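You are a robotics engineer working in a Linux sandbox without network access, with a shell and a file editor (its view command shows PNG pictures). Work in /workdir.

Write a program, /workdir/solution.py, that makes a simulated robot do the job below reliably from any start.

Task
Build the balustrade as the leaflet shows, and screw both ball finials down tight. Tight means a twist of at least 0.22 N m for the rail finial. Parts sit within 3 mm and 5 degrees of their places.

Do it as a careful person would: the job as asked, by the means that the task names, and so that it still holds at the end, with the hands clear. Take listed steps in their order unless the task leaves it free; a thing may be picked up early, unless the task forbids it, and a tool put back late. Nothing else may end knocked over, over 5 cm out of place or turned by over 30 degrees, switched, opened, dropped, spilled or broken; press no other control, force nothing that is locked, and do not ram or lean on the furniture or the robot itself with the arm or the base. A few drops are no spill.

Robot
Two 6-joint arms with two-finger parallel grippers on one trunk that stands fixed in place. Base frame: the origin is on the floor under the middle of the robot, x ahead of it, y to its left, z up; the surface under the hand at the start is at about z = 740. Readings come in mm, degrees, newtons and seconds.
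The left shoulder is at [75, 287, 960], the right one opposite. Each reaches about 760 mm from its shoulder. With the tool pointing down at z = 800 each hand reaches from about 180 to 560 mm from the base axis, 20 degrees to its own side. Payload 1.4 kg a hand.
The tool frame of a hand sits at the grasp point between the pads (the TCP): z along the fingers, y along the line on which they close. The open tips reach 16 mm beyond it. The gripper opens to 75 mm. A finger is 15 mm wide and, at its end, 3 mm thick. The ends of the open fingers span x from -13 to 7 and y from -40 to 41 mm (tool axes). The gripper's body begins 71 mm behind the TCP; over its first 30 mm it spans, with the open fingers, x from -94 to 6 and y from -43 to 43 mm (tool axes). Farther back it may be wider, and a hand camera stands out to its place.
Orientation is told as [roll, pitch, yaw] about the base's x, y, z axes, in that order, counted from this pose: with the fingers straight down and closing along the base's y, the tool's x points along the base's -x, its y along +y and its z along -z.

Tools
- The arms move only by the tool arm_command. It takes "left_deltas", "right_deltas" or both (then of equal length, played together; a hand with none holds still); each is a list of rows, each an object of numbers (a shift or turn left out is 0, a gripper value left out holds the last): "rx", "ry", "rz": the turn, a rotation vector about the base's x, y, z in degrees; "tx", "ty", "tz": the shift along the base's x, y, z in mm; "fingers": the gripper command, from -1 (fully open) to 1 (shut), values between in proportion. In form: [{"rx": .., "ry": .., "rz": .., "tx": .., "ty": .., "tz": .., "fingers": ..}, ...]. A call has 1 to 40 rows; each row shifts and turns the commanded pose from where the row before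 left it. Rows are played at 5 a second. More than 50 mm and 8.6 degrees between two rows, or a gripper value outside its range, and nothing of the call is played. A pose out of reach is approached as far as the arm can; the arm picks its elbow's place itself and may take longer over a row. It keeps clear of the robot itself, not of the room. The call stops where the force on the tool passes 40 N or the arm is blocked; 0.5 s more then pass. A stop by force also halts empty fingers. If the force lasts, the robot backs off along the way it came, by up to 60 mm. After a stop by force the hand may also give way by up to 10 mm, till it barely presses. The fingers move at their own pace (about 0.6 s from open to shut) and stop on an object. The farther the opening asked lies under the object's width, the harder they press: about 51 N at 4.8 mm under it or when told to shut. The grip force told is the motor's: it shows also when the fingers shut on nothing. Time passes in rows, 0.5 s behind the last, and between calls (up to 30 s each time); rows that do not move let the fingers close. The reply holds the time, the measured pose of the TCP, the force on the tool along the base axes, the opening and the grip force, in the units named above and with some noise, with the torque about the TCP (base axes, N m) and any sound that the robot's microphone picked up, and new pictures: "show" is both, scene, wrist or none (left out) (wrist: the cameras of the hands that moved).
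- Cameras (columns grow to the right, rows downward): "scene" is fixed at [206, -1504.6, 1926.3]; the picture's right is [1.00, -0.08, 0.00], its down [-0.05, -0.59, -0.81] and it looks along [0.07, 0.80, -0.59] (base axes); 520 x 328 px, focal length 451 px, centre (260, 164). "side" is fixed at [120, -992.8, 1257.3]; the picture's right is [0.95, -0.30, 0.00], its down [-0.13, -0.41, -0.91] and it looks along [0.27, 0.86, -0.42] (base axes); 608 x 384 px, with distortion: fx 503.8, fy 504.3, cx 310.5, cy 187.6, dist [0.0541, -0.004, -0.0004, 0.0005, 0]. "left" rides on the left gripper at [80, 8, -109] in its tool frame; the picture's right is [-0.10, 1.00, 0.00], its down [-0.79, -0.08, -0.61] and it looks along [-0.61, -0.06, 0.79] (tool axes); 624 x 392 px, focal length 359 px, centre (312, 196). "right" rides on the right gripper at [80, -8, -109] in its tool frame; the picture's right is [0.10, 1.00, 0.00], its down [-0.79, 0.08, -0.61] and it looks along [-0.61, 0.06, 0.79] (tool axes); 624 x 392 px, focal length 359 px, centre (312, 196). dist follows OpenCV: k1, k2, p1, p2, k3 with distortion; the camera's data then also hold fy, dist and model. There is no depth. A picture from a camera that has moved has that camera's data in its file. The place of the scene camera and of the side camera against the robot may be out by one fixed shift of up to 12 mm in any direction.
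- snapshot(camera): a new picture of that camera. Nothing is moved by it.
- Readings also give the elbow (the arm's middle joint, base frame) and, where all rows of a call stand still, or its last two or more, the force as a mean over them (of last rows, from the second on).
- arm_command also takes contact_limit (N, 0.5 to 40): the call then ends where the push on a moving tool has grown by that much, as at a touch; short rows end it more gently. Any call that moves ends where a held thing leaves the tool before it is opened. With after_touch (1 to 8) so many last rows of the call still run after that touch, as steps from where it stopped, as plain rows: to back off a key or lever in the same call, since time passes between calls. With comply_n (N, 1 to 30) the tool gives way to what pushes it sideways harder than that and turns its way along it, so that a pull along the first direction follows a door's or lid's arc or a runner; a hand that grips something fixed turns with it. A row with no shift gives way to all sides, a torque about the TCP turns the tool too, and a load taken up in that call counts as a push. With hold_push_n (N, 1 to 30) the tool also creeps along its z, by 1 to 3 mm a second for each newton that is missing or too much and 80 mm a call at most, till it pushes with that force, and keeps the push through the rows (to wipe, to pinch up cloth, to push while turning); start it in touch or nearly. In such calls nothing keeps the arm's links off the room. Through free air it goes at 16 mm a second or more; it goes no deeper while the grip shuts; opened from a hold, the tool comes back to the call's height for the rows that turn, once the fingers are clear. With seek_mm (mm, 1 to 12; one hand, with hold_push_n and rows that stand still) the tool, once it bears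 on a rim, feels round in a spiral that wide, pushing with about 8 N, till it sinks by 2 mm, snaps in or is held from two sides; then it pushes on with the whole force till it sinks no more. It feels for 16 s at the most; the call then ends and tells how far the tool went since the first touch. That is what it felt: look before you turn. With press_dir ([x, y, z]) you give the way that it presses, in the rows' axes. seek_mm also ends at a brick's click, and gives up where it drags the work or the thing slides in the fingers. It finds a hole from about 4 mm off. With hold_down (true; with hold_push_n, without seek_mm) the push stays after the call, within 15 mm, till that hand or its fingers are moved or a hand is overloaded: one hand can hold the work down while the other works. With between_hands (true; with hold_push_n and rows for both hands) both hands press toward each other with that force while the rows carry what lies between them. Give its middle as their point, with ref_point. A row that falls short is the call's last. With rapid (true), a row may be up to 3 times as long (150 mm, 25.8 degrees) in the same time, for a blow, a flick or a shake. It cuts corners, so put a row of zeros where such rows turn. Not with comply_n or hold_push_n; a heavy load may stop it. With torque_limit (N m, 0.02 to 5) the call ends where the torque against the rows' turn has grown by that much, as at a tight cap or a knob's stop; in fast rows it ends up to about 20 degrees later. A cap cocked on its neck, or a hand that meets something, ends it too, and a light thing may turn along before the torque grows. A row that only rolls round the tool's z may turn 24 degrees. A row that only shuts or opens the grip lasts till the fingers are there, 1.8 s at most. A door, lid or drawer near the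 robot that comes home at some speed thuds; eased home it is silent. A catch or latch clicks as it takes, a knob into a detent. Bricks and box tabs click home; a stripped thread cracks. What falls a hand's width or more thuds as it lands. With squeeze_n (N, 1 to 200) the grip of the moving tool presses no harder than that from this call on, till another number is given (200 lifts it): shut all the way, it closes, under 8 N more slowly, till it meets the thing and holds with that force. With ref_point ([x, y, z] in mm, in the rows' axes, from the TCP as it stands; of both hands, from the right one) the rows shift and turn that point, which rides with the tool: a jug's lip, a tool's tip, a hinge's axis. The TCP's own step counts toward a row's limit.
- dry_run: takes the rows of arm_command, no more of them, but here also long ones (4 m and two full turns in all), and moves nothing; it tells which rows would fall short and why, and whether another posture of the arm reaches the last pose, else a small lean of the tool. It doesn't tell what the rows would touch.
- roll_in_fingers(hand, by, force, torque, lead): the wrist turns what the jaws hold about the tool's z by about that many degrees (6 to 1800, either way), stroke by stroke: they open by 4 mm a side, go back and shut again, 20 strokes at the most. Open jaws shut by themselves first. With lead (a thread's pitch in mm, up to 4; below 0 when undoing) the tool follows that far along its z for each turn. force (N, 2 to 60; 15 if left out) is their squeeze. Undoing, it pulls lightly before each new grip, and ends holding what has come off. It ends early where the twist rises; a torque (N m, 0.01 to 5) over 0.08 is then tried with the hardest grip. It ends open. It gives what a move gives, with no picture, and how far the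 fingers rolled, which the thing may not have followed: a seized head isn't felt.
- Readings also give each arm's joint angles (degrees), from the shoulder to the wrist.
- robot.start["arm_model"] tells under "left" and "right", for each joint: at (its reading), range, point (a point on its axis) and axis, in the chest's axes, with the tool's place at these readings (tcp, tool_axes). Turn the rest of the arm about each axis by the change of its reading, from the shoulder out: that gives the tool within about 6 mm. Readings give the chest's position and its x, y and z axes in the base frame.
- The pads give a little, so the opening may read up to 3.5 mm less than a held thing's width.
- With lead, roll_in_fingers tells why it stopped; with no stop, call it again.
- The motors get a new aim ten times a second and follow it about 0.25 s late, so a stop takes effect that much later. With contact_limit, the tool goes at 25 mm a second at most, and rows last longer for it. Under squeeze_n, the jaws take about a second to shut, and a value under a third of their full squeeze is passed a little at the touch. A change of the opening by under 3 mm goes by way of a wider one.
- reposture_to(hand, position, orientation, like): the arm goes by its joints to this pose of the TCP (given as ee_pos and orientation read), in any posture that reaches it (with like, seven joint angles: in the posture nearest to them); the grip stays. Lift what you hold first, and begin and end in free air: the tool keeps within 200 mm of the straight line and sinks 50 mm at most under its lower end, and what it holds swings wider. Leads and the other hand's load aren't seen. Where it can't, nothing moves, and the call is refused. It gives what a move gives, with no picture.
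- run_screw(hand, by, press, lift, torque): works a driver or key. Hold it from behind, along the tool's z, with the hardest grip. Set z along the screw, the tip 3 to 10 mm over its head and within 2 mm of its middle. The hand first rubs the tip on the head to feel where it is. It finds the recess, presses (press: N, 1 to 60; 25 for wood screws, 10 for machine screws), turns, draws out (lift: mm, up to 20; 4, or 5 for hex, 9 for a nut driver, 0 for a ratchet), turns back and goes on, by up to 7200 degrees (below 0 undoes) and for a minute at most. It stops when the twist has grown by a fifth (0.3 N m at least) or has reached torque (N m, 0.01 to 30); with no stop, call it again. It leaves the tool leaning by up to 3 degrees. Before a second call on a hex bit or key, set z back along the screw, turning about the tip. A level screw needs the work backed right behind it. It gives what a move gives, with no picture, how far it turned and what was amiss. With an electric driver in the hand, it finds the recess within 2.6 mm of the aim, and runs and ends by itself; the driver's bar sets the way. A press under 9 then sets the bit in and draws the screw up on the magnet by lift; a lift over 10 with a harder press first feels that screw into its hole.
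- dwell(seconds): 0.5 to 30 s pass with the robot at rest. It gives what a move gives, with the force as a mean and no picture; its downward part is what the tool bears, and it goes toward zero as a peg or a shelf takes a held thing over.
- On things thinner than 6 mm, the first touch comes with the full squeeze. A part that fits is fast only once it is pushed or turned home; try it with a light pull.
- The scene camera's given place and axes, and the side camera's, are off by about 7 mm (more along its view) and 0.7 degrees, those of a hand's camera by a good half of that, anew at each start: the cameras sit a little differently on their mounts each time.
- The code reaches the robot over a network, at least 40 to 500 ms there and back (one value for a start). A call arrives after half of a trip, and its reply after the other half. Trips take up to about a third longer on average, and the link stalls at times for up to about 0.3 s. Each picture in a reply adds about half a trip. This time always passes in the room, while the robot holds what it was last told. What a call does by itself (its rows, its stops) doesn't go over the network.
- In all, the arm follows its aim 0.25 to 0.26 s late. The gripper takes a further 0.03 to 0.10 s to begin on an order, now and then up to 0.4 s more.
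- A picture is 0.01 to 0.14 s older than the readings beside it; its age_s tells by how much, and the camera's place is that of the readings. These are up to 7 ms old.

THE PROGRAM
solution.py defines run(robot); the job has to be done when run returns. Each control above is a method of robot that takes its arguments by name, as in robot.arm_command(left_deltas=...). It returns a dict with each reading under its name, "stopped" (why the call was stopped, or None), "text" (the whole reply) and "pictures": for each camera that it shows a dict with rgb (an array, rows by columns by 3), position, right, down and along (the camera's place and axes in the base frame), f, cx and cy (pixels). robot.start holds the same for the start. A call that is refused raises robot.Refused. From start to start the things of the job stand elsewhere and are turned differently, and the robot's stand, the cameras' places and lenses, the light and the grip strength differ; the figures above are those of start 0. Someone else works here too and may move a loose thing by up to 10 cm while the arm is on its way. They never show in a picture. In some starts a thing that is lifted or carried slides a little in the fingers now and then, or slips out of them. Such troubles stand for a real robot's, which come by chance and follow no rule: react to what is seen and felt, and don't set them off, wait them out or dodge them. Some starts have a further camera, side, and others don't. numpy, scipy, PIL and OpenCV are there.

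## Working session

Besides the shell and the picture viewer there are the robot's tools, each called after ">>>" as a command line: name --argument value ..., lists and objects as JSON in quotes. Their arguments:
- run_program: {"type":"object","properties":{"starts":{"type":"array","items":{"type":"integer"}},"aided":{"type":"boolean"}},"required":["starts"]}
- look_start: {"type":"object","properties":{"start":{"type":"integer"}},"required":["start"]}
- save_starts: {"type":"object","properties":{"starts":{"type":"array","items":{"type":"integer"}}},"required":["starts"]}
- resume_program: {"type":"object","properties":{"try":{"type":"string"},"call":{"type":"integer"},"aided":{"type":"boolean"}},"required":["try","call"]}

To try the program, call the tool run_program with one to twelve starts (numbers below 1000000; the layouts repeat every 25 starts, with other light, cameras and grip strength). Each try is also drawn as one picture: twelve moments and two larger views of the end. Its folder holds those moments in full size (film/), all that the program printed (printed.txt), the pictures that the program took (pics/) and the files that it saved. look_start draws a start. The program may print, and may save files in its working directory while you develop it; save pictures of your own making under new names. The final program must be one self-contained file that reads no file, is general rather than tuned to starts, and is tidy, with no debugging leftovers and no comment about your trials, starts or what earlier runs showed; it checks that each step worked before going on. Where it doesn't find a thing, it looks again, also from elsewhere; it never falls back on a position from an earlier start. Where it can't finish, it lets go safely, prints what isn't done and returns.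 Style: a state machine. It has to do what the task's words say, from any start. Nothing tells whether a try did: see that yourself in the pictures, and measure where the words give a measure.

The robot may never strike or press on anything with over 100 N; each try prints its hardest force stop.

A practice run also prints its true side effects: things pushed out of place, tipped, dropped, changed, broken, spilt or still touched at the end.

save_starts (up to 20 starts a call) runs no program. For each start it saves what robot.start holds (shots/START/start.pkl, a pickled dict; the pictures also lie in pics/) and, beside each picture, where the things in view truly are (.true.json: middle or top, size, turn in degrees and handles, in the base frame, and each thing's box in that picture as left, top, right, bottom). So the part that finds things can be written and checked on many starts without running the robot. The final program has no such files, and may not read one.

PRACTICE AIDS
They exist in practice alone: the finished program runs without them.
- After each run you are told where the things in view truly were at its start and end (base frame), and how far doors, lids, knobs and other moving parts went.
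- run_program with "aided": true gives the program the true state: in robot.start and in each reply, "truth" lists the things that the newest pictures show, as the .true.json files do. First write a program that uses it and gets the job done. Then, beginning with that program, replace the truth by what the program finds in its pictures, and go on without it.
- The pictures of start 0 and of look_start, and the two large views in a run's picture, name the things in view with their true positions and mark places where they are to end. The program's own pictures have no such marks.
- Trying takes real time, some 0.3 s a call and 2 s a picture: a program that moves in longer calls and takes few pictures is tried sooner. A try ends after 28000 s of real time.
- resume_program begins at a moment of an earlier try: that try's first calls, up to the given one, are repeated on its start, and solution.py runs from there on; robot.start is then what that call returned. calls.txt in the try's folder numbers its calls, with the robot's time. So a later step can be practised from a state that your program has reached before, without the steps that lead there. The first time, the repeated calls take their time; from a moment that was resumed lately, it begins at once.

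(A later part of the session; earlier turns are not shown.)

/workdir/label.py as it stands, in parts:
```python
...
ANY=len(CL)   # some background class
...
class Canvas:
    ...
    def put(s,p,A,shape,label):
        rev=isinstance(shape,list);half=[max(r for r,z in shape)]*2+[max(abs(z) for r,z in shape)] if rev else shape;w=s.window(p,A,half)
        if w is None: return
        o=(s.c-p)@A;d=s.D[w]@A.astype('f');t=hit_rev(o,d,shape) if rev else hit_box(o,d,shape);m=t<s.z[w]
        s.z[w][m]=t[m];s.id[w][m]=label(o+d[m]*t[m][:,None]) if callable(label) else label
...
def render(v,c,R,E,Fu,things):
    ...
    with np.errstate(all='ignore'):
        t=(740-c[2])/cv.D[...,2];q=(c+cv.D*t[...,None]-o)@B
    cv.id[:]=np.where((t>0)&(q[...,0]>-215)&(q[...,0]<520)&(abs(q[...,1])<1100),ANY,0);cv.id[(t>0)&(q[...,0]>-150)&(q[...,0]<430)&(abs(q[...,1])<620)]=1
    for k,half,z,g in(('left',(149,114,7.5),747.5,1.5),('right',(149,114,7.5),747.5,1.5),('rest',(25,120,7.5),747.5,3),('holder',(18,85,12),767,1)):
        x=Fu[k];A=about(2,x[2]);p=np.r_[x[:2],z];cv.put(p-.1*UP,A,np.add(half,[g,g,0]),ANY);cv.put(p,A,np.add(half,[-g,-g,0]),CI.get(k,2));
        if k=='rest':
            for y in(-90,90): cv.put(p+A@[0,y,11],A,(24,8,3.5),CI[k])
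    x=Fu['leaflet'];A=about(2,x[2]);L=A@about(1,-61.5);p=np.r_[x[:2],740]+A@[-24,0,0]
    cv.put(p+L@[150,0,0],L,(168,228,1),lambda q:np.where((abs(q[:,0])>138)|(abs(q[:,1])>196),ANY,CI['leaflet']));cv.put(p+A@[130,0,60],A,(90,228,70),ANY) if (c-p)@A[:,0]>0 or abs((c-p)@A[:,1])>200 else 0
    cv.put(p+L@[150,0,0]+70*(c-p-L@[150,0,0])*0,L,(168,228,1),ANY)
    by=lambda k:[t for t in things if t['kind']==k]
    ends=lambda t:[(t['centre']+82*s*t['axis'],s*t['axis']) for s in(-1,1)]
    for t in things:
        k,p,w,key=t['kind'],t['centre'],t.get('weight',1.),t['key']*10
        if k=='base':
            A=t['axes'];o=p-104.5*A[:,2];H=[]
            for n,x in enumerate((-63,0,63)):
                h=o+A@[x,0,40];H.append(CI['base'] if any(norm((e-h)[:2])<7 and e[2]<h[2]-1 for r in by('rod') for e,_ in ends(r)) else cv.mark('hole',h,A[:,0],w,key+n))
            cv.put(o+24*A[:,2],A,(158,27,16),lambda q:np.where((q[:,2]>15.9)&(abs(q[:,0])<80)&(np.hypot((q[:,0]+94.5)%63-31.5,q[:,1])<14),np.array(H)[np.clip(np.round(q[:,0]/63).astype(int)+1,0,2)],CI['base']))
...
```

```bash
cd /workdir; cat off.py scene.py refit.py prof.py t.py dev.py e4.py e5.py furn.py
```

```text
"""offline helpers: load a run, SIFT on rectified views, bundle adjustment"""
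import pickle,glob,json,sys,os,time
exec(open('/workdir/src/10_geometry.py').read()+open('/workdir/src/20_kinematics.py').read())
import scipy.sparse as sp
np.set_printoptions(precision=2,suppress=True,linewidth=170)
F=359.4;C=np.array([311.5,195.5]);K=np.array([[F,0,C[0]],[0,F,C[1]],[0,0,1]])
def load(run):
    files={h:sorted(glob.glob(f'{run}/pics/*_{h}.png'),key=lambda f:int(os.path.basename(f).split('_')[0])) for h in SIDES};V=[];cnt={h:0 for h in SIDES}
    for i,(n,k,r) in enumerate(pickle.load(open(run+'/log.pkl','rb'))):
        for h in SIDES:
            if n=='start' or h in r.get('pictures',{}):
                j=read_joints(r,h);f=files[h][cnt[h]];cnt[h]+=1
                way=np.clip((k['cmd'][h]-j)/.5,-1,1) if 'cmd' in k else np.zeros(6)
                o='left' if h=='right' else 'right'
                V.append(dict(h=h,file=f,j=j,way=way,gap=r[h+'_finger_gap'],truth=r.get('truth'),call=i,oj=read_joints(r,o),ogap=r[o+'_finger_gap'],note=k.get('note'),focal=json.load(open(f[:-3]+'json'))['f']))
    return V
def poses(V,E):
    c=np.zeros((len(V),3));R=np.zeros((len(V),3,3))
    for a,h in enumerate(SIDES):
        I=[i for i,v in enumerate(V) if v['h']==h]
        c[I],R[I]=Build(SIDES[h],E[a]).camera(np.array([V[i]['j'] for i in I]),np.array([V[i]['way'] for i in I]))
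    return c,R
def proj(c,R,X):
    d=(X-c)@R
    return d[...,:2]/d[...,2:]*F+C
def hand_mask(v,grow=14):
    f=FINGER_BALLS+[0,v['gap']/2,0,0];B=Build(SIDES[v['h']]);m=np.zeros((392,624),'B')
    for g in(f,f*[1,-1,1,1],PALM_BALLS[:20]):
        d=(g[:,:3]-B.camera_place)@B.camera_axes;u=d[:,:2]/d[:,2:]*F+C;r=g[:,3]/d[:,2]*F
        a=np.linspace(0,6.28,9)[:,None,None];P=(u+r[:,None]*np.concatenate([np.cos(a),np.sin(a)],2)).reshape(-1,2)
        cv2.fillConvexPoly(m,cv2.convexHull(P.astype('i')),1)
    return cv2.dilate(m,np.ones((2*grow+1,)*2))
SIFT=cv2.SIFT_create(0,contrastThreshold=0.012,edgeThreshold=12)
def features(v,c,R):
    g=np.log(cv2.imread(v['file']).astype('f').mean(2)+8);g=np.clip(128+420*(g-cv2.GaussianBlur(g,(0,0),14)),0,255).astype('B');ok=1-hand_mask(v)
    yy,xx=np.mgrid[4:392:8,4:624:8];d=np.stack([(xx-C[0])/F,(yy-C[1])/F,np.ones(xx.shape)],-1)@R.T
    t=(747-c[2])/np.minimum(d[...,2],-1e-3);P=c+d*t[...,None];good=(t*norm(d)<750)&(-d[...,2]/norm(d)>.3)&(ok[yy,xx]>0)&(P[...,0]>-100)&(P[...,0]<950)
    if good.sum()<30: return np.zeros((0,2)),np.zeros((0,128),'f'),np.zeros(0)
    S=float(np.clip(np.percentile(t[good],30)/F,.5,1.2));lo=P[good].min(0)[:2]-8;hi=P[good].max(0)[:2]+8;size=tuple(np.minimum((hi-lo)/S,1400).astype(int))
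    H=K@R.T@(np.array([[S,0,lo[0]],[0,S,lo[1]],[0,0,747.]])-np.outer(c,[0,0,1]))
    w=cv2.warpPerspective(g,H,size,flags=cv2.WARP_INVERSE_MAP|cv2.INTER_CUBIC,borderMode=cv2.BORDER_REPLICATE)
    ok=ok*cv2.resize(good.astype('B'),(624,392),interpolation=cv2.INTER_NEAREST)
    m=cv2.erode(cv2.warpPerspective(ok*255,H,size,flags=cv2.WARP_INVERSE_MAP|cv2.INTER_NEAREST),np.ones((7,7)))
    yy,xx=np.mgrid[:size[1],:size[0]];m[(H[2,0]*xx+H[2,1]*yy+H[2,2])<30]=0
    k=[x for x in SIFT.detect(w,m) if 2.2<x.size and x.size*S<14];k=sorted(k,key=lambda x:-x.response)[:2500]
    for x in k: x.angle=0
    k=list({(x.pt,x.size):x for x in k}.values())
    if not k: return np.zeros((0,2)),np.zeros((0,128),'f'),np.zeros(0)
    k,d=SIFT.compute(w,k);q=np.array([x.pt for x in k])-.25;u=np.c_[q,np.ones(len(q))]@H.T
    return u[:,:2]/u[:,2:],np.sqrt(d/d.sum(1,keepdims=True)).astype('f'),np.array([x.size*S for x in k])
def ground(c,R,u,z):
    d=apply(R,np.c_[(u-C)/F,np.ones(len(u))]);t=(z-c[...,2])/d[:,2];return c+d*t[:,None],d,t
def pair_matches(V,I,c,R):
    M=[];Q={i:ground(c[i],R[i],V[i]['u'],747)[0][:,:2] for i in I}
    for i in I:
        for j in I:
            if j>=i or min(len(Q[i]),len(Q[j]))<20: continue
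            D=2-2*V[i]['d']@V[j]['d'].T;a=Q[i].astype('f');b=Q[j].astype('f')
            D[(a*a).sum(1)[:,None]+(b*b).sum(1)-2*a@b.T>110**2]=9
            k=D.argmin(1);r=np.arange(len(k));d1=D[r,k];mut=D.argmin(0)[k]==r;D[r,k]=9;ok=np.flatnonzero(mut&(d1<.6*D.min(1))&(d1<8))
            if len(ok)<14: continue
            H,inl=cv2.findHomography(Q[i][ok],Q[j][k[ok]],cv2.RANSAC,1.5)
            if H is None or inl.sum()<12: continue
            ok=ok[inl.ravel()>0];M.append(np.c_[np.full(len(ok),i),np.full(len(ok),j),V[i]['u'][ok],V[j]['u'][k[ok]]])
    return np.vstack(M)
def guided_matches(V,c,R,rad,thr=.91,rng=np.random.default_rng(0)):
    vi=np.concatenate([np.full(len(v['u']),i) for i,v in enumerate(V)]);U=np.vstack([v['u'] for v in V]);D=np.vstack([v['d'] for v in V]);sz=np.log(np.concatenate([v['s'] for v in V]))
    A=ground(c[vi],R[vi],U,740)[0][:,:2].astype('f');B=ground(c[vi],R[vi],U,755)[0][:,:2].astype('f');M=[]
    for P in(A,B):
        cell=np.floor(P/40).astype(int);key=cell[:,0]*1000+cell[:,1];tree=cKDTree(P)
        for k in np.unique(key):
            a=np.flatnonzero(key==k);b=np.array(tree.query_ball_point((cell[a[0]]+.5)*40,20+rad,p=np.inf))
            if len(b)<2: continue
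            pa,pb=P[a]-P[a[0]],P[b]-P[a[0]]
            s=D[a]@D[b].T;i,j=np.nonzero((s>thr)&((pa*pa).sum(1)[:,None]+(pb*pb).sum(1)-2*pa@pb.T<rad**2));i,j=a[i],b[j]
            ok=(vi[i]>vi[j])&(abs(sz[i]-sz[j])<.35);M.append(i[ok]*10**6+j[ok])
    M=np.unique(np.concatenate(M));i,j=M//10**6,M%10**6
    n=np.bincount(np.r_[vi[i],vi[j]],minlength=len(V));keep=rng.random(len(i))<1500/np.minimum(n[vi[i]],n[vi[j]]);i,j=i[keep],j[keep]
    return np.c_[vi[i],vi[j],U[i],U[j]]
def skew(v):
    S=np.zeros(v.shape+(3,));S[...,0,1]=-v[...,2];S[...,0,2]=v[...,1];S[...,1,2]=-v[...,0];return S-np.swapaxes(S,-1,-2)
def adjust(V,M,E,slack,sig,anchors=None,free=(1.,.2),weight=.15,planes=(740.,755.),zsig=.3,fixed=None):
    """E (2,24) build errors; slack (N,6) mm / degrees; anchors rows: view,u,v,X,Y,Z,sigma px"""
    N=len(V);i,j=M[:,0].astype(int),M[:,1].astype(int);hand=np.array([v['h']=='right' for v in V])*1
    def full(E):
        c,R=poses(V,E);return c+slack[:,:3],turn(slack[:,3:])@R
    for sg in sig:
        c,R=full(E);G=np.zeros((N,6,48))
        for p in range(24):
            e=E.copy();e[:,p]+=1e-3;c2,R2=full(e);G[np.arange(N),:,hand*24+p]=np.c_[c2-c,turn_vector(R2@inverse(R))]/1e-3
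        res=[ground(c[i],R[i],M[:,2:4],z)[0]-ground(c[j],R[j],M[:,4:6],z)[0] for z in planes];z=np.array(planes)[np.argmin([norm(r) for r in res],0) if fixed is None else fixed]
        var=0
        for k,u in((i,M[:,2:4]),(j,M[:,4:6])): X,d,t=ground(c[k],R[k],u,z);var=var+(.45*t/F*norm(d)/abs(d[:,2]))**2
        r=np.choose((z==planes[-1])[:,None]*(len(planes)-1),[x[:,:2] for x in res])
        dz=(ground(c[i],R[i],M[:,2:4],z+1)[0]-ground(c[j],R[j],M[:,4:6],z+1)[0])[:,:2]-r;n=unit(dz)
        zs=z+np.clip(-(r*dz).sum(1)/((dz*dz).sum(1)+var/zsig**2),-40,40);Js=[];P=[]
        W=np.eye(2)-(1-np.sqrt(var/(var+(zsig*norm(dz))**2)))[:,None,None]*n[:,:,None]*n[:,None,:]
        for k,u in((i,M[:,2:4]),(j,M[:,4:6])):
            X,d,t=ground(c[k],R[k],u,zs);Pj=np.eye(3)[:2]-(d[:,:2]/d[:,2:])[:,:,None]*UP
            Js.append(W@np.concatenate([Pj,-Pj@skew(X-c[k])*np.pi/180],2));P.append(X[:,:2])
        r=apply(W,r);s=np.sqrt(var);w=np.sqrt(weight)/s/(1+(norm(r)/np.hypot(2*s,sg))**2)
        rows=np.broadcast_to(np.arange(2*len(r)).reshape(-1,2,1),(len(r),2,12));cols=np.broadcast_to(np.c_[i[:,None]*6+np.arange(6),j[:,None]*6+np.arange(6)][:,None],rows.shape)
        A=sp.csr_matrix(((np.concatenate([Js[0],-Js[1]],2)*w[:,None,None]).ravel(),(rows.ravel(),cols.ravel())),(2*len(r),6*N))
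        H=(A.T@A).toarray();g=A.T@(r*w[:,None]).ravel();ar=None
        if anchors is not None and len(anchors):
            k=anchors[:,0].astype(int);X=anchors[:,3:6];d=apply(inverse(R[k]),X-c[k]);ar=d[:,:2]/d[:,2:]*F+C-anchors[:,1:3]
            Jd=np.zeros((len(k),2,3));Jd[:,0,0]=Jd[:,1,1]=F/d[:,2];Jd[:,:,2]=-F*d[:,:2]/d[:,2:]**2;JX=Jd@inverse(R[k]);J=np.concatenate([-JX,JX@skew(X-c[k])*np.pi/180],2)
            wa=1/anchors[:,6]/np.sqrt(1+(norm(ar)/np.hypot(1.5*anchors[:,6],2*sg))**2)
            for kk,Jk,rk,wk in zip(k,J,ar,wa): H[6*kk:6*kk+6,6*kk:6*kk+6]+=wk*wk*Jk.T@Jk;g[6*kk:6*kk+6]+=wk*wk*Jk.T@rk
        T=np.hstack([np.eye(6*N),G.reshape(6*N,48)]);pr=1/np.r_[np.tile(np.repeat(free,3),N),Build.SPREAD,Build.SPREAD]**2
        H=T.T@H@T+np.diag(pr);dx=-np.linalg.solve(H,T.T@g+pr*np.r_[slack.ravel(),(E-Build.USUAL).ravel()])
        slack=slack+dx[:6*N].reshape(N,6);E=E+dx[6*N:].reshape(2,24)
    inl=norm(r)<3*s
    return E,slack,dict(n=np.bincount(np.r_[i[inl],j[inl]],minlength=N),med=np.median((norm(r)/s)[inl]),inl=inl,z=z,P=P[0],ar=ar,pose=full(E))
def two_planes(M,o,rng=np.random.default_rng(0)):
    c,R=o['pose'];i,j=M[:,0].astype(int),M[:,1].astype(int)
    a,b=[ground(c[i],R[i],M[:,2:4],z)[0]-ground(c[j],R[j],M[:,4:6],z)[0] for z in(740,755)]
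    z=740-15*(a*(b-a)).sum(1)/((b-a)**2).sum(1);ok=np.flatnonzero((norm(b-a)>6)&o['inl']);k=rng.choice(ok,5000);best=0;P=o['P']-[400,0]
    for sx in np.arange(-.06,.06,.002):
        for sy in np.arange(-.04,.04,.002):
            h=np.convolve(np.histogram(z[k]-P[k]@[sx,sy],np.arange(710,790))[0],[1,2,1],'same');sc=np.sqrt(h[:-15]*h[15:])
            if sc.max()>best: best=sc.max();fit=sx,sy,710.5+sc.argmax()
    e=z-P@fit[:2]-fit[2];ok=ok[np.minimum(abs(e[ok]),abs(e[ok]-15))<2.5]
    return M[ok],(e[ok]>7.5)*1
if __name__=='__main__':
  for run in sys.argv[1:]:
    t0=time.time();V=load(run);E=np.array([Build.USUAL]*2);slack=np.zeros((len(V),6));c,R=poses(V,E)
    I=[i for h in SIDES for i in [i for i,v in enumerate(V) if v['h']==h][:10]]
    for i in I: V[i]['u'],V[i]['d'],V[i]['s']=features(V[i],c[i],R[i])
    M=pair_matches(V,I,c,R)
    E,slack,o=adjust(V,M,E,slack,[40,30,20,10,10,5],planes=(747.,),weight=.01,zsig=10)
    E,slack,o=adjust(V,M,E,slack,[4,3,2,1,.5],planes=(747.,),zsig=60)
    c,R=o['pose']
    for i,v in enumerate(V): v['u'],v['d'],v['s']=features(v,c[i],R[i])
    M=guided_matches(V,c,R,12,.92);E,slack,o=adjust(V,M,E,slack,[5,4,3,2,1.5,1,.5,.3],planes=(747.,),zsig=150)
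    if 'FREE' not in os.environ:
        M2,fx=two_planes(M,o);E,slack,o=adjust(V,M2,E,slack,[30,10,3,1],zsig=1,fixed=fx);E,slack,o=adjust(V,M,E,slack,[2,1,1,.5],zsig=1)
        M=guided_matches(V,*o['pose'],2.5,.88);E,slack,o=adjust(V,M,E,slack,[1,.5,.3,.2,.2])
    for v in V: del v['u'],v['d'],v['s']
    pickle.dump(dict(V=V,M=M.astype('f'),E=E,slack=slack,o=o),open('/workdir/lab/'+os.path.basename(run)+'.ba','wb'))
    print(run,len(V),len(M),'inl %.2f med %.2f board %.2f'%(o['inl'].mean(),o['med'],(o['z']>750).mean()),'weak',(o['n']<40).sum(),'slack',slack[o['n']>100].std(0),'t %.0f'%(time.time()-t0),flush=True)
from off import *
from prof import world
KIND={'post foot cover':'cover','plain baluster':'rod','baluster sleeve':'sleeve','baluster cup':'cup','baluster bead':'bead','slim urn':'urn','top rail':'rail','finial collar':'collar','rail finial':'finial','balustrade base':'base'}
sph=lambda R,zc,z:[(np.sqrt(max(R*R-(x-zc)**2,0)),x) for x in z]
PROF=dict(cover=[(25,-9),(25,2),(22.5,2),(22.5,5.5),(19.5,5.5),(19.5,9)],sleeve=[(11.5,-23),(11.5,23)],cup=[(19,-15),(19,-1),(18,-1),(18,4.3),(16.7,4.3),(16.7,9.6),(15,9.6),(15,15)],
 bead=sph(19.5,0,[-16.5,-13,-8,-3,3,8,13,16.5]),urn=[(13.5,-31),(13.5,-27.5),(11,-22),(15.5,-17),(20,-9),(22.7,-3),(23,5),(21.5,12),(18.5,17.5),(14,22),(14,31)],
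 collar=[(17.5,-6),(17.5,6)],finial=[(12,-23),(12,-18),(8.5,-17),(8.5,-10.2)]+sph(17.7,5.3,[-6,-1,5.3,11,16,20,22.3,23]),rod=[(6,-82),(6,82)])
def rings(kind,p,axis=UP,n=24):
    a=np.linspace(0,2*np.pi,n,endpoint=False);P=np.array(PROF[kind])
    return p+np.stack([P[:,:1]*np.cos(a),P[:,:1]*np.sin(a),P[:,1:]+0*a],-1).reshape(-1,3)@upright_on(axis).T
def regauge(d,w,t):
    """turn the calibrated world by w degrees about z and shift it by t"""
    A=about(2,w);E=d['E'].copy()
    for a,s in enumerate((1,-1)):
        r=np.array([60,300.*s,960]);E[a,12:15]=A@(r+E[a,12:15])+t-r;E[a,15:18]=turn_vector(A@turn(E[a,15:18]))
    return E,np.c_[d['slack'][:,:3]@A.T,d['slack'][:,3:]@A.T]
def mosaic(d,z,S=1.,O=(0,-750),size=(900,1550),I=None):
    c,R=d['o']['pose'];st=[]
    for i,v in enumerate(d['V']):
        if d['o']['n'][i]<100 or c[i][2]<1000 or R[i][2,2]>-.6: continue
        H=K@R[i].T@(np.array([[S,0,O[0]],[0,S,O[1]],[0,0,z]])-np.outer(c[i],[0,0,1]));im=cv2.imread(v['file'])
        w=cv2.warpPerspective(np.dstack([im,255-255*hand_mask(v,4)]),H,size,flags=cv2.WARP_INVERSE_MAP|cv2.INTER_LINEAR)
        yy,xx=np.ogrid[:size[1],:size[0]];w[(H[2,0]*xx+H[2,1]*yy+H[2,2])<30]=0;st.append(np.where(w[...,3:]==255,np.maximum(w[...,:3],1),0))
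    st=np.sort(np.array(st),0);n=(st>0).sum(0);return np.take_along_axis(st,(len(st)-1-n//2)[None],0)[0]
if __name__=='__main__':
  for f in sorted(glob.glob('lab/*.ba')):
    d=pickle.load(open(f,'rb'));n=int(f.split('start')[1][:-3]);c,R=d['o']['pose'];B=[]
    for i in(0,1):
        for t in json.load(open(f"shots/{n}/pics/000_{d['V'][i]['h']}.true.json"))['things']:
            k=KIND[t['name']]
            if 'box' in t and k in PROF and t['tilt']<2: B.append((i,rings(k,np.array(t['centre'])),np.array(t['box'])-.5,k))
    def res(x):
        A=about(2,x[0]);out=[]
        for i,P,b,k in B:
            u=proj(A@c[i]+[x[1],x[2],0],A@R[i],P);out.append(np.r_[u.min(0),u.max(0)]-b)
        return np.array(out)
    r=res([0,0,0]);b=np.array([x[2] for x in B]);ok=np.tile(abs(r[:,2:]-r[:,:2])<.1*(b[:,2:]-b[:,:2]),2)&(b>0)&(b<[622,390,622,390])
    x=least_squares(lambda x:res(x)[ok],[0,0,0],loss='soft_l1').x;ok=(abs(res(x))<3)&(b>0)&(b<[622,390,622,390]);o=least_squares(lambda x:res(x)[ok],x,loss='soft_l1',f_scale=.7);x=o.x
    d['gauge']=x;print(n,x,ok.sum(),'rms %.2f'%o.fun.std(),'sd',np.sqrt(np.diag(np.linalg.inv(o.jac.T@o.jac)))*.7)
    d['E0']=d['E'];d['E'],d['slack']=regauge(d,x[0],[x[1],x[2],0]);A=about(2,x[0]);d['o']['pose']=(c@A.T+[x[1],x[2],0],A@R);d['o']['P']=d['o']['P']@A[:2,:2].T+x[1:]
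    pickle.dump(d,open(f[:-2]+'an','wb'))
from scene import *
for f in sys.argv[1:]:
    d=pickle.load(open(f,'rb'));n=int(f.split('start')[1][:-3]);c,R=d['o']['pose'];A=[]
    for i in(0,1):
        for t in json.load(open(f"shots/{n}/pics/000_{d['V'][i]['h']}.true.json"))['things']:
            k=KIND[t['name']];p=np.array(t['centre'])
            if 'box' in t and k in PROF and t['tilt']<2:
                u=proj(c[i],R[i],rings(k,p));b=np.array(t['box'])-.5;r=np.r_[u.min(0),u.max(0)]-b
                if abs(r).max()<4 and abs(r[:2]-r[2:]).max()<2.5 and b.min()>0: A.append([i,*(proj(c[i],R[i],p)-(r[:2]+r[2:])/2),*p,.7])
    d['E'],d['slack'],d['o']=adjust(d['V'],d['M'].astype(float),d['E'],d['slack'],[1,.5,.3],np.array(A),free=(.6,.15));d['A']=np.array(A)
    pickle.dump(d,open(f,'wb'));print(n,len(A),d['o']['ar'].std(0),d['E'][:,12:15].ravel())
from off import *
def world(V):
    Kn=[]
    for v in V:
        for t in v['truth']:
            if not any(u['name']==t['name'] and norm(np.array(u['centre'])-t['centre'])<15 for u in Kn): Kn.append(t)
    return Kn
if __name__=='__main__':
    D=[pickle.load(open(f,'rb')) for f in glob.glob('lab/*.ba')];rows=[]
    for name in sys.argv[1:]:
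        cand=[]
        for d in D:
            c,R=d['o']['pose']
            for t in world(d['V']):
                if name not in t['name'] or t['tilt']>2: continue
                p=np.array(t['centre'])
                for i,v in enumerate(d['V']):
                    q=(p-c[i])@R[i];u=proj(c[i],R[i],p);m=35*F/norm(q)
                    if q[2]<50 or not(m<u[0]<624-m and m<u[1]<392-m) or hand_mask(v,20)[int(u[1]),int(u[0])] or d['o']['n'][i]<100: continue
                    el=90-angle_between(c[i]-p,UP);cand.append((el+norm(q)*.22,el,norm(q),v['file'],c[i],R[i],p))
        cand.sort(key=lambda x:x[0]);ims=[]
        for _,el,r,f,c,R,p in cand[:4]:
            a=unit(np.cross(UP,c-p));S=4.5;n=320;H=K@R.T@np.c_[a/S,-UP/S,p-c-a*n/2/S+UP*n/2/S]
            im=cv2.warpPerspective(cv2.imread(f),H,(n,n),flags=cv2.WARP_INVERSE_MAP|cv2.INTER_CUBIC);im=(255*(im/255)**.7).astype('B')
            for k in range(-35,36,5):
                x=int(n/2+k*S)
                for y in range(-35,36,5): cv2.circle(im,(x,int(n/2+y*S)),1,(255,0,255) if k and y else (0,255,0),-1)
            cv2.putText(im,'%s el%.0f r%.0f'%(name,el,r),(2,12),0,.45,(255,255,0));ims.append(im)
        rows.append(np.hstack(ims))
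    cv2.imwrite('v/a.png',np.vstack(rows))
from label import *
ims=[]
for r,I in((sys.argv[1],(2,4,9,20,25,30,33,60)),(sys.argv[2],(3,15,22,50,56,70,75,80))):
    d=pickle.load(open(f'lab/{r}.an','rb'));L=pickle.load(open(f'lab/{r}.lb','rb'))
    ims+=[paint(d['V'][i],cv2.imdecode(L[i]['ids'],0))[::-1,::-1] for i in I]
cv2.imwrite('v/a.png',np.vstack([np.hstack(ims[i:i+4]) for i in range(0,16,4)]))
import pickle,os,time
np.set_printoptions(precision=1,suppress=True,linewidth=150)
class Rec:
    def __init__(s,robot): s.r=robot;s.start=robot.start;s.Refused=robot.Refused;s.log=[('start',{},{k:v for k,v in robot.start.items() if k!='pictures'})];s.last=robot.start;s.arms=[]
    def __getattr__(s,n):
        def f(**k):
            r=getattr(s.r,n)(**k)
            q=dict(r);q['pictures']={h:{a:b for a,b in p.items() if a!='rgb'} for h,p in (r.get('pictures') or {}).items()}
            kk={a:(len(b) if 'deltas' in a else b) for a,b in k.items()};kk['cmd']={a.name:a.command.copy() for a in s.arms}
            s.log.append((n,kk,q))
            if 'clock' in r: s.last=r
            return r
        return f
    def save(s): pickle.dump(s.log,open('log.pkl','wb'))
def truth_solids(T):
    S=[Solid(np.array([400,0,700.]),(900,1200,62))]
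    for t in T:
        c=np.array(t['centre']);s=np.array(t['size']);A=about(2,t['yaw'])
        if 'base' in t['name']:
            S+=[Solid(c*FLAT+760*UP,(158,65,20),0,A)]+[cylinder(c+A@[x,0,0],12,209) for x in(-126,126)]
        elif 'top rail' in t['name']: S.append(Solid(c,s/2,0,A))
        elif 'plain' in t['name']: S+=[cylinder(c,8,164),cylinder(c*FLAT+775*UP,45,40)]
        else: S.append(cylinder(c,30,s.max()))
    # leaflet: beyond the right-hand board
    rods=np.mean([t['centre'] for t in T if 'plain' in t['name']],0);A=about(2,45 if rods[1]>500 else 0)
    S.append(Solid(rods*FLAT+A@[185,-706,850],(175,235,35),0,A@about(1,-61)))
    S.append(Solid(rods*FLAT+A@[470,-300,1000],(100,1500,500),0,A))
    return S
def survey_joints(side):
    return np.array([[-10, 10, 5, -20, -30, 85], [25, 0, 20, -25, -40, 105], [0, 0, 5, -15, 5, 10], [-65, 0, 20, -15, 40, -95], [-30, -5, 25, -35, 45, -100], [-10, 25, -25, -15, 0, -105], [20, 20, -15, -10, 20, -105], [20, 30, -20, -10, 40, -80], [40, -10, 15, -10, 5, 0]])*[side,1,1,1,side,side]
def truth_solids(T):
    S=[Solid(np.array([400,0,700.]),(900,1200,62))]
    for t in T:
        c=np.array(t['centre']);s=np.array(t['size']);A=about(2,t['yaw'])
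        if 'base' in t['name']:
            S+=[Solid(c*FLAT+760*UP,(158,65,20),0,A)]+[cylinder(c+A@[x,0,0],12,209) for x in(-126,126)]
        elif 'top rail' in t['name']: S.append(Solid(c,s/2,0,A))
        elif 'plain' in t['name']: S+=[cylinder(c,8,164),cylinder(c*FLAT+775*UP,45,40)]
        else: S.append(cylinder(c,30,s.max()))
    # leaflet: beyond the right-hand board
    rods=np.mean([t['centre'] for t in T if 'plain' in t['name']],0);A=about(2,45 if rods[1]>500 else 0)
    S.append(Solid(rods*FLAT+A@[185,-706,850],(175,235,35),0,A@about(1,-61)))
    S.append(Solid(rods*FLAT+A@[470,-300,1000],(100,1500,500),0,A))
    return S
KNOWN=[]
def known(robot):
    for t in robot.last['truth']:
        if not any(u['name']==t['name'] and norm(np.array(u['centre'])-t['centre'])<15 for u in KNOWN): KNOWN.append(t)
    return KNOWN
def run(robot):
    robot=Rec(robot)
    try: main(robot)
    finally: robot.save()
def main(robot):
    KNOWN.clear();known(robot)
    k=int(os.getcwd().split('start')[-1]);rng=np.random.default_rng(k)
    L,R=robot.arms=[Arm(robot,h) for h in SIDES];L.other,R.other=R,L
    park=lambda A:np.array([70*A.build.side,-10,-10,-20,0,0.])
    for A in(L,R): A.anchor()
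    for A in(L,R):
        A.travel(park(A),truth_solids(known(robot)),fingers=SHUT)
    for A in(L,R):
        S=truth_solids(known(robot))
        for q in survey_joints(A.build.side):
            try: A.travel(q*1.,S,35,rest=1);A.picture()
            except Trouble as e: print(e)
        n=0
        for it in range(200):
            T=known(robot);S=truth_solids(T)
            w=np.array([3.5 if 'base' in t['name'] else 1 for t in T])*[(4 if t['tilt']>5 else 1)*(2 if t['name'] in('top rail','rail finial') else 1) for t in T]
            t=T[rng.choice(len(T),p=w/w.sum())];p=np.array(t['centre'])
            if 'base' in t['name']: p=p*FLAT+about(2,t['yaw'])@[[126,0,940],[-126,0,940],[0,0,780],[63,0,780],[-63,0,780]][rng.integers(5)]
            if 'plain' in t['name']: p=p+70*UP
            if 'top rail' in t['name']: p=p+about(2,t['yaw'])@[rng.choice([-126,0,126]),0,0]
            if norm((p-A.build.root)[:2])>760: continue
            spot=[rng.uniform(-.55,.55),rng.uniform(-.4,-.15)]
            J,eye=A.viewpoints(p,[rng.uniform(130,260) if rng.random()<.7 else rng.uniform(260,400)],[spot],S,38)
            if not len(J): continue
            cost=np.abs(J-A.goal).max(1)/50+rng.gumbel(size=len(J))*-1+eye[:,2]/100*(rng.random()<.5)
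            try: A.travel(J[cost.argmin()],S,38,speed=1.05,rest=1,fingers=rng.choice([-1,-1,-1,1,1,rng.uniform(-1,1)]))
            except Trouble as e: print(e);continue
            A.picture();n+=1
            if n==36: break
        A.travel(park(A),S,35)
def run(robot):
    robot=Rec(robot)
    try: main(robot)
    finally: robot.save()
def main(robot):
    k=int(os.getcwd().split('start')[-1]);import glob
    E=pickle.load(open(glob.glob(f'/workdir/lab/*_start{k}.an')[0],'rb'))['E']
    L,R=robot.arms=[Arm(robot,h) for h in SIDES];L.other,R.other=R,L
    for A,e in zip((L,R),E): A.build=Build(A.build.side,e);A.anchor()
    T0=robot.last['truth'];S=truth_solids(T0)
    L.travel(np.array([70,-10,-10,-20,0,0.]),S)
    def say(tag,name):
        r=robot.last;print(tag,'t%.0f'%r['clock'],R.pose()[0],'lag',R.command-R.joints,'F',r['right_ft_force'],r['right_moment'],'gap',R.gap,[(t['centre'],t['yaw'],t['tilt']) for t in r['truth'] if name in t['name']][:1])
    b=T0[0];B=about(2,b['yaw']);bc=np.array(b['centre'])*FLAT
    if k==15:
        f=np.array([t['centre'] for t in T0 if t['name']=='rail finial'][0]);p=f+5.3*UP;X=tool_axes(-50,0)
        R.travel(R.build.solve(p+70*UP,X),S,15);R.settle(p+25*UP,X,20*UP);R.slide(p,step=6,rest=1);R.grip(SHUT);say('grip','rail fin')
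        R.slide(p+60*UP);s=bc+B@[126,0,0]+(949+28.3)*UP;X=tool_axes(0,0)
        R.travel(R.build.solve(s+30*UP,X),S[:4]);R.picture();print(R.settle(s+5*UP,X,15*UP));say('over','rail fin');R.picture()
        for dz in(-1,-4,-7): R.follow(R.build.solve(s+dz*UP,X)[None],rest=1);say('down','rail fin')
        R.picture()
        for it in range(7):
            r=R.note(robot.roll_in_fingers(hand='right',by=540,lead=1.25,torque=0.3));say('roll','rail fin');print('   ',[l for l in r['text'].split('\n') if not l.startswith(('left_','right_','chest','clock'))])
            if 'rose' in r['text'] or 'tight' in r['text']: break
        R.anchor();R.grip(OPEN);R.picture();R.slide(R.pose()[0]+35*UP)
        X=tool_axes(90,0);p=bc+772*UP+8*EY
        R.travel(R.build.solve(p+165*UP,X),S,10);R.slide(p+40*UP);R.slide(p,step=6,rest=1);say('at','base');R.grip(SHUT);say('grip','base')
        R.slide(p+40*UP,step=5,rest=3);say('lift','base');R.picture()
        R.slide(p+40*UP+[45,0,0],tool_axes(75,0),step=6,rest=2);say('moved','base')
        R.slide(p+[45,0,-1],step=5,rest=2);say('down','base');R.grip(OPEN);R.slide(p+[45,0,40]);say('end','base')
    else:
        p=bc+B@[126,0,0]+830*UP;az=heading(p-R.build.root);X=tool_axes(az,50);back=-unit(X[:,2]*FLAT)
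        R.travel(R.build.solve(p+60*back,X),S,15);R.slide(p,step=8,rest=1);R.grip(SHUT);say('grip','base')
        for d in(15,30,50,70): R.slide(p+d*EY,step=5,rest=1);say('drag y','base')
        R.slide(p+30*EY,step=5,rest=1);say('back y','base')
        for d in(20,40): R.slide(p+30*EY-d*EX,step=5,rest=1);say('drag x','base')
        for d in(10,20,30): R.slide(p+30*EY-40*EX,tool_axes(az+d,50),step=5,rest=1);say('turn','base')
        R.slide(p+30*EY-40*EX+25*UP,step=5,rest=1);say('lift','base');R.slide(p+30*EY-40*EX,step=5,rest=1)
        R.grip(OPEN);R.slide(R.pose()[0]+60*back);say('end','base')
from crop import *
from scipy.optimize import minimize
S=1.5;O=np.array([-60.,-800])
def fit(m,x0,half,sides,span,f):
    t=np.linspace(-1,1,40)[:,None];P=[];N=[]
    for nx,ny,lo,hi in sides:
        n=np.array([nx,ny]);u=np.array([abs(ny),abs(nx)]);P.append((n+u*(lo+(t+1)/2*(hi-lo)))*half);N.append(n+0*t)
    P=np.vstack(P);N=np.vstack(N)
    def score(X,dl):
        A=about(2,X[:,2])[:,:2,:2];v=[]
        for s in(-dl,dl):
            q=(np.einsum('nij,kj->nki',A,P+s*N)+X[:,None,:2]-O)/S;v.append(cv2.remap(f,q[...,0].astype('f'),q[...,1].astype('f'),cv2.INTER_LINEAR))
        return np.nan_to_num(np.clip(v[0]-v[1],-.3,.5)).mean(1)
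    x=np.array(x0,float)
    for k,(r,dl) in enumerate(((1,5),(.15,3),(.04,2))):
        g=np.linspace(-1,1,23 if k==0 else 11);X=x+np.stack(np.meshgrid(g,g,g),-1).reshape(-1,3)*span*r;x=X[score(X,dl).argmax()]
    return x
def tilt_axis(d,t):
    k=KIND[t['name']];p=np.array(t['centre']);c,R=d['o']['pose'];I=best_views(d,p,8,60,200,30);az=np.arange(0,360,10);sc=np.zeros(len(az))
    for i in I:
        im=cv2.GaussianBlur(cv2.cvtColor(cv2.imread(d['V'][i]['file']),cv2.COLOR_BGR2LAB).astype('f')*[.4,1,1],(0,0),1).astype('f');gx,gy=cv2.Sobel(im,-1,1,0),cv2.Sobel(im,-1,0,1)
        for n,a in enumerate(az):
            u=proj(c[i],R[i],rings(k,p,about(2,a)@about(1,t['tilt'])@UP,40));h=cv2.convexHull(u.astype('f'))[:,0];e=np.roll(h,-1,0)-h;w=np.linspace(0,1,5,endpoint=False)[:,None,None]
            q=(h+w*e).astype('f');nn=unit(e)[:,::-1]*[1,-1];G=norm(cv2.remap(gx,q[...,0],q[...,1],1)*nn[:,:1]+cv2.remap(gy,q[...,0],q[...,1],1)*nn[:,1:]);sc[n]+=(np.minimum(G,25).mean(0)*norm(e)).sum()/norm(e).sum()
    return az[sc.argmax()],I
if __name__=='__main__':
  for fn in sys.argv[1:]:
    d=pickle.load(open(fn,'rb'));n=int(fn.split('start')[1][:-3]);W=world(d['V']);m=mosaic(d,755.,S,O,(720,1100))
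    f=np.log(m.astype('f').mean(2)+5);f[m.max(2)==0]=np.nan;w=np.log(m.astype('f').min(2)+5);w[m.max(2)==0]=np.nan
    rods=[t for t in d['V'][0]['truth'] if 'plain' in t['name']];rc=np.mean([t['centre'] for t in rods],0)[:2];ry=rods[0]['yaw']+90;A=about(2,ry)[:2,:2];b=45 if ry>30 else 0;B=about(2,b)[:2,:2]
    four=[(1,0,-1,1),(-1,0,-1,1),(0,1,-1,1),(0,-1,-1,1)];Fu=dict(holder=np.r_[rc,ry])
    Fu['left']=fit(m,[*(rc+A@[-110,0]),ry],(149,114),four,[12,12,2],f)
    Fu['right']=x=fit(m,[*(rc+B@[-105,-625]),b],(149,114),four,[55,75,11],f)
    rail=[t for t in W if 'top rail' in t['name']][0]
    Fu['rest']=fit(m,[*rail['centre'][:2],(rail['yaw']+90-b+90)%180-90+b],(25,120),four[:2],[5,3,2],f) if rail['centre'][2]>770 else fit(m,[*(rc+B@[-200,-305]),b],(25,120),four,[25,30,6],f)
    Fu['leaflet']=fit(m,[*(rc+B@[85+20,-680]),b+2],(20,210),[(-1,0,-1,0),(-1,0,0,1),(0,1,-1,0),(0,-1,-1,0)],[70,80,11],w)
    im=(255*(m/255)**.7).astype('B')
    for k,half in dict(holder=(18,85),left=(149,114),right=(149,114),rest=(25,120),leaflet=(20,210)).items():
        x=Fu[k];q=(np.array([[1,1],[1,-1],[-1,-1],[-1,1]])*half)@about(2,x[2])[:2,:2].T+x[:2];cv2.polylines(im,[((q-O)/S).astype('i')],True,(255,0,255),2)
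    cv2.imwrite(f'v/m{n}.png',im[:,60:680].transpose(1,0,2));ax={}
    for t in W:
        if 3<t['tilt']<177 and KIND[t['name']] in PROF:
            a,I=tilt_axis(d,t);ax[tuple(t['centre'])]=a;p=np.array(t['centre'],float);k=KIND[t['name']];v=about(2,a)@about(1,t['tilt'])@UP;r=rings(k,p,v).reshape(-1,24,3)
            im=crop(d,I[0],p,2.4,(210,210),[r[0],r[-1],[p,p+40*v]]);cv2.putText(im,f"{n} {k} t{t['tilt']:.0f} y{t['yaw']:.0f} a{a}",(2,12),0,.42,(255,255,0));cv2.imwrite(f'v/t{n}_{k}{len(ax)}.png',im)
    pickle.dump((Fu,ax),open(f'lab/furn{n}.pkl','wb'))
```

```bash
cd /workdir; python3 - <<'E'
import re
s=open('label.py').read()
a=s.index(";cv.put(p+A@[130,0,60]");b=s.index("    by=lambda k")
s=s[:a]+"\n    if (c-p-L@[150,0,0])@L[:,2]<25 or abs((c-p)@A[:,1])>200: cv.put(p+A@[190,0,60],A,(90,228,60),ANY)\n"+s[b:]
open('label.py','w').write(s)
E
export OPENBLAS_NUM_THREADS=1
(python3 label.py lab/009*.an lab/010*.an > /tmp/l1.txt 2>&1 &) ; python3 label.py lab/011*.an > /tmp/l2.txt 2>&1; sleep 8; cat /tmp/l1.txt /tmp/l2.txt; ls -la lab/*.lb | wc -l; du -shc lab/*.lb | tail -1; python3 t.py 010_start3 011_start19
```

```text
25
220M	total
```

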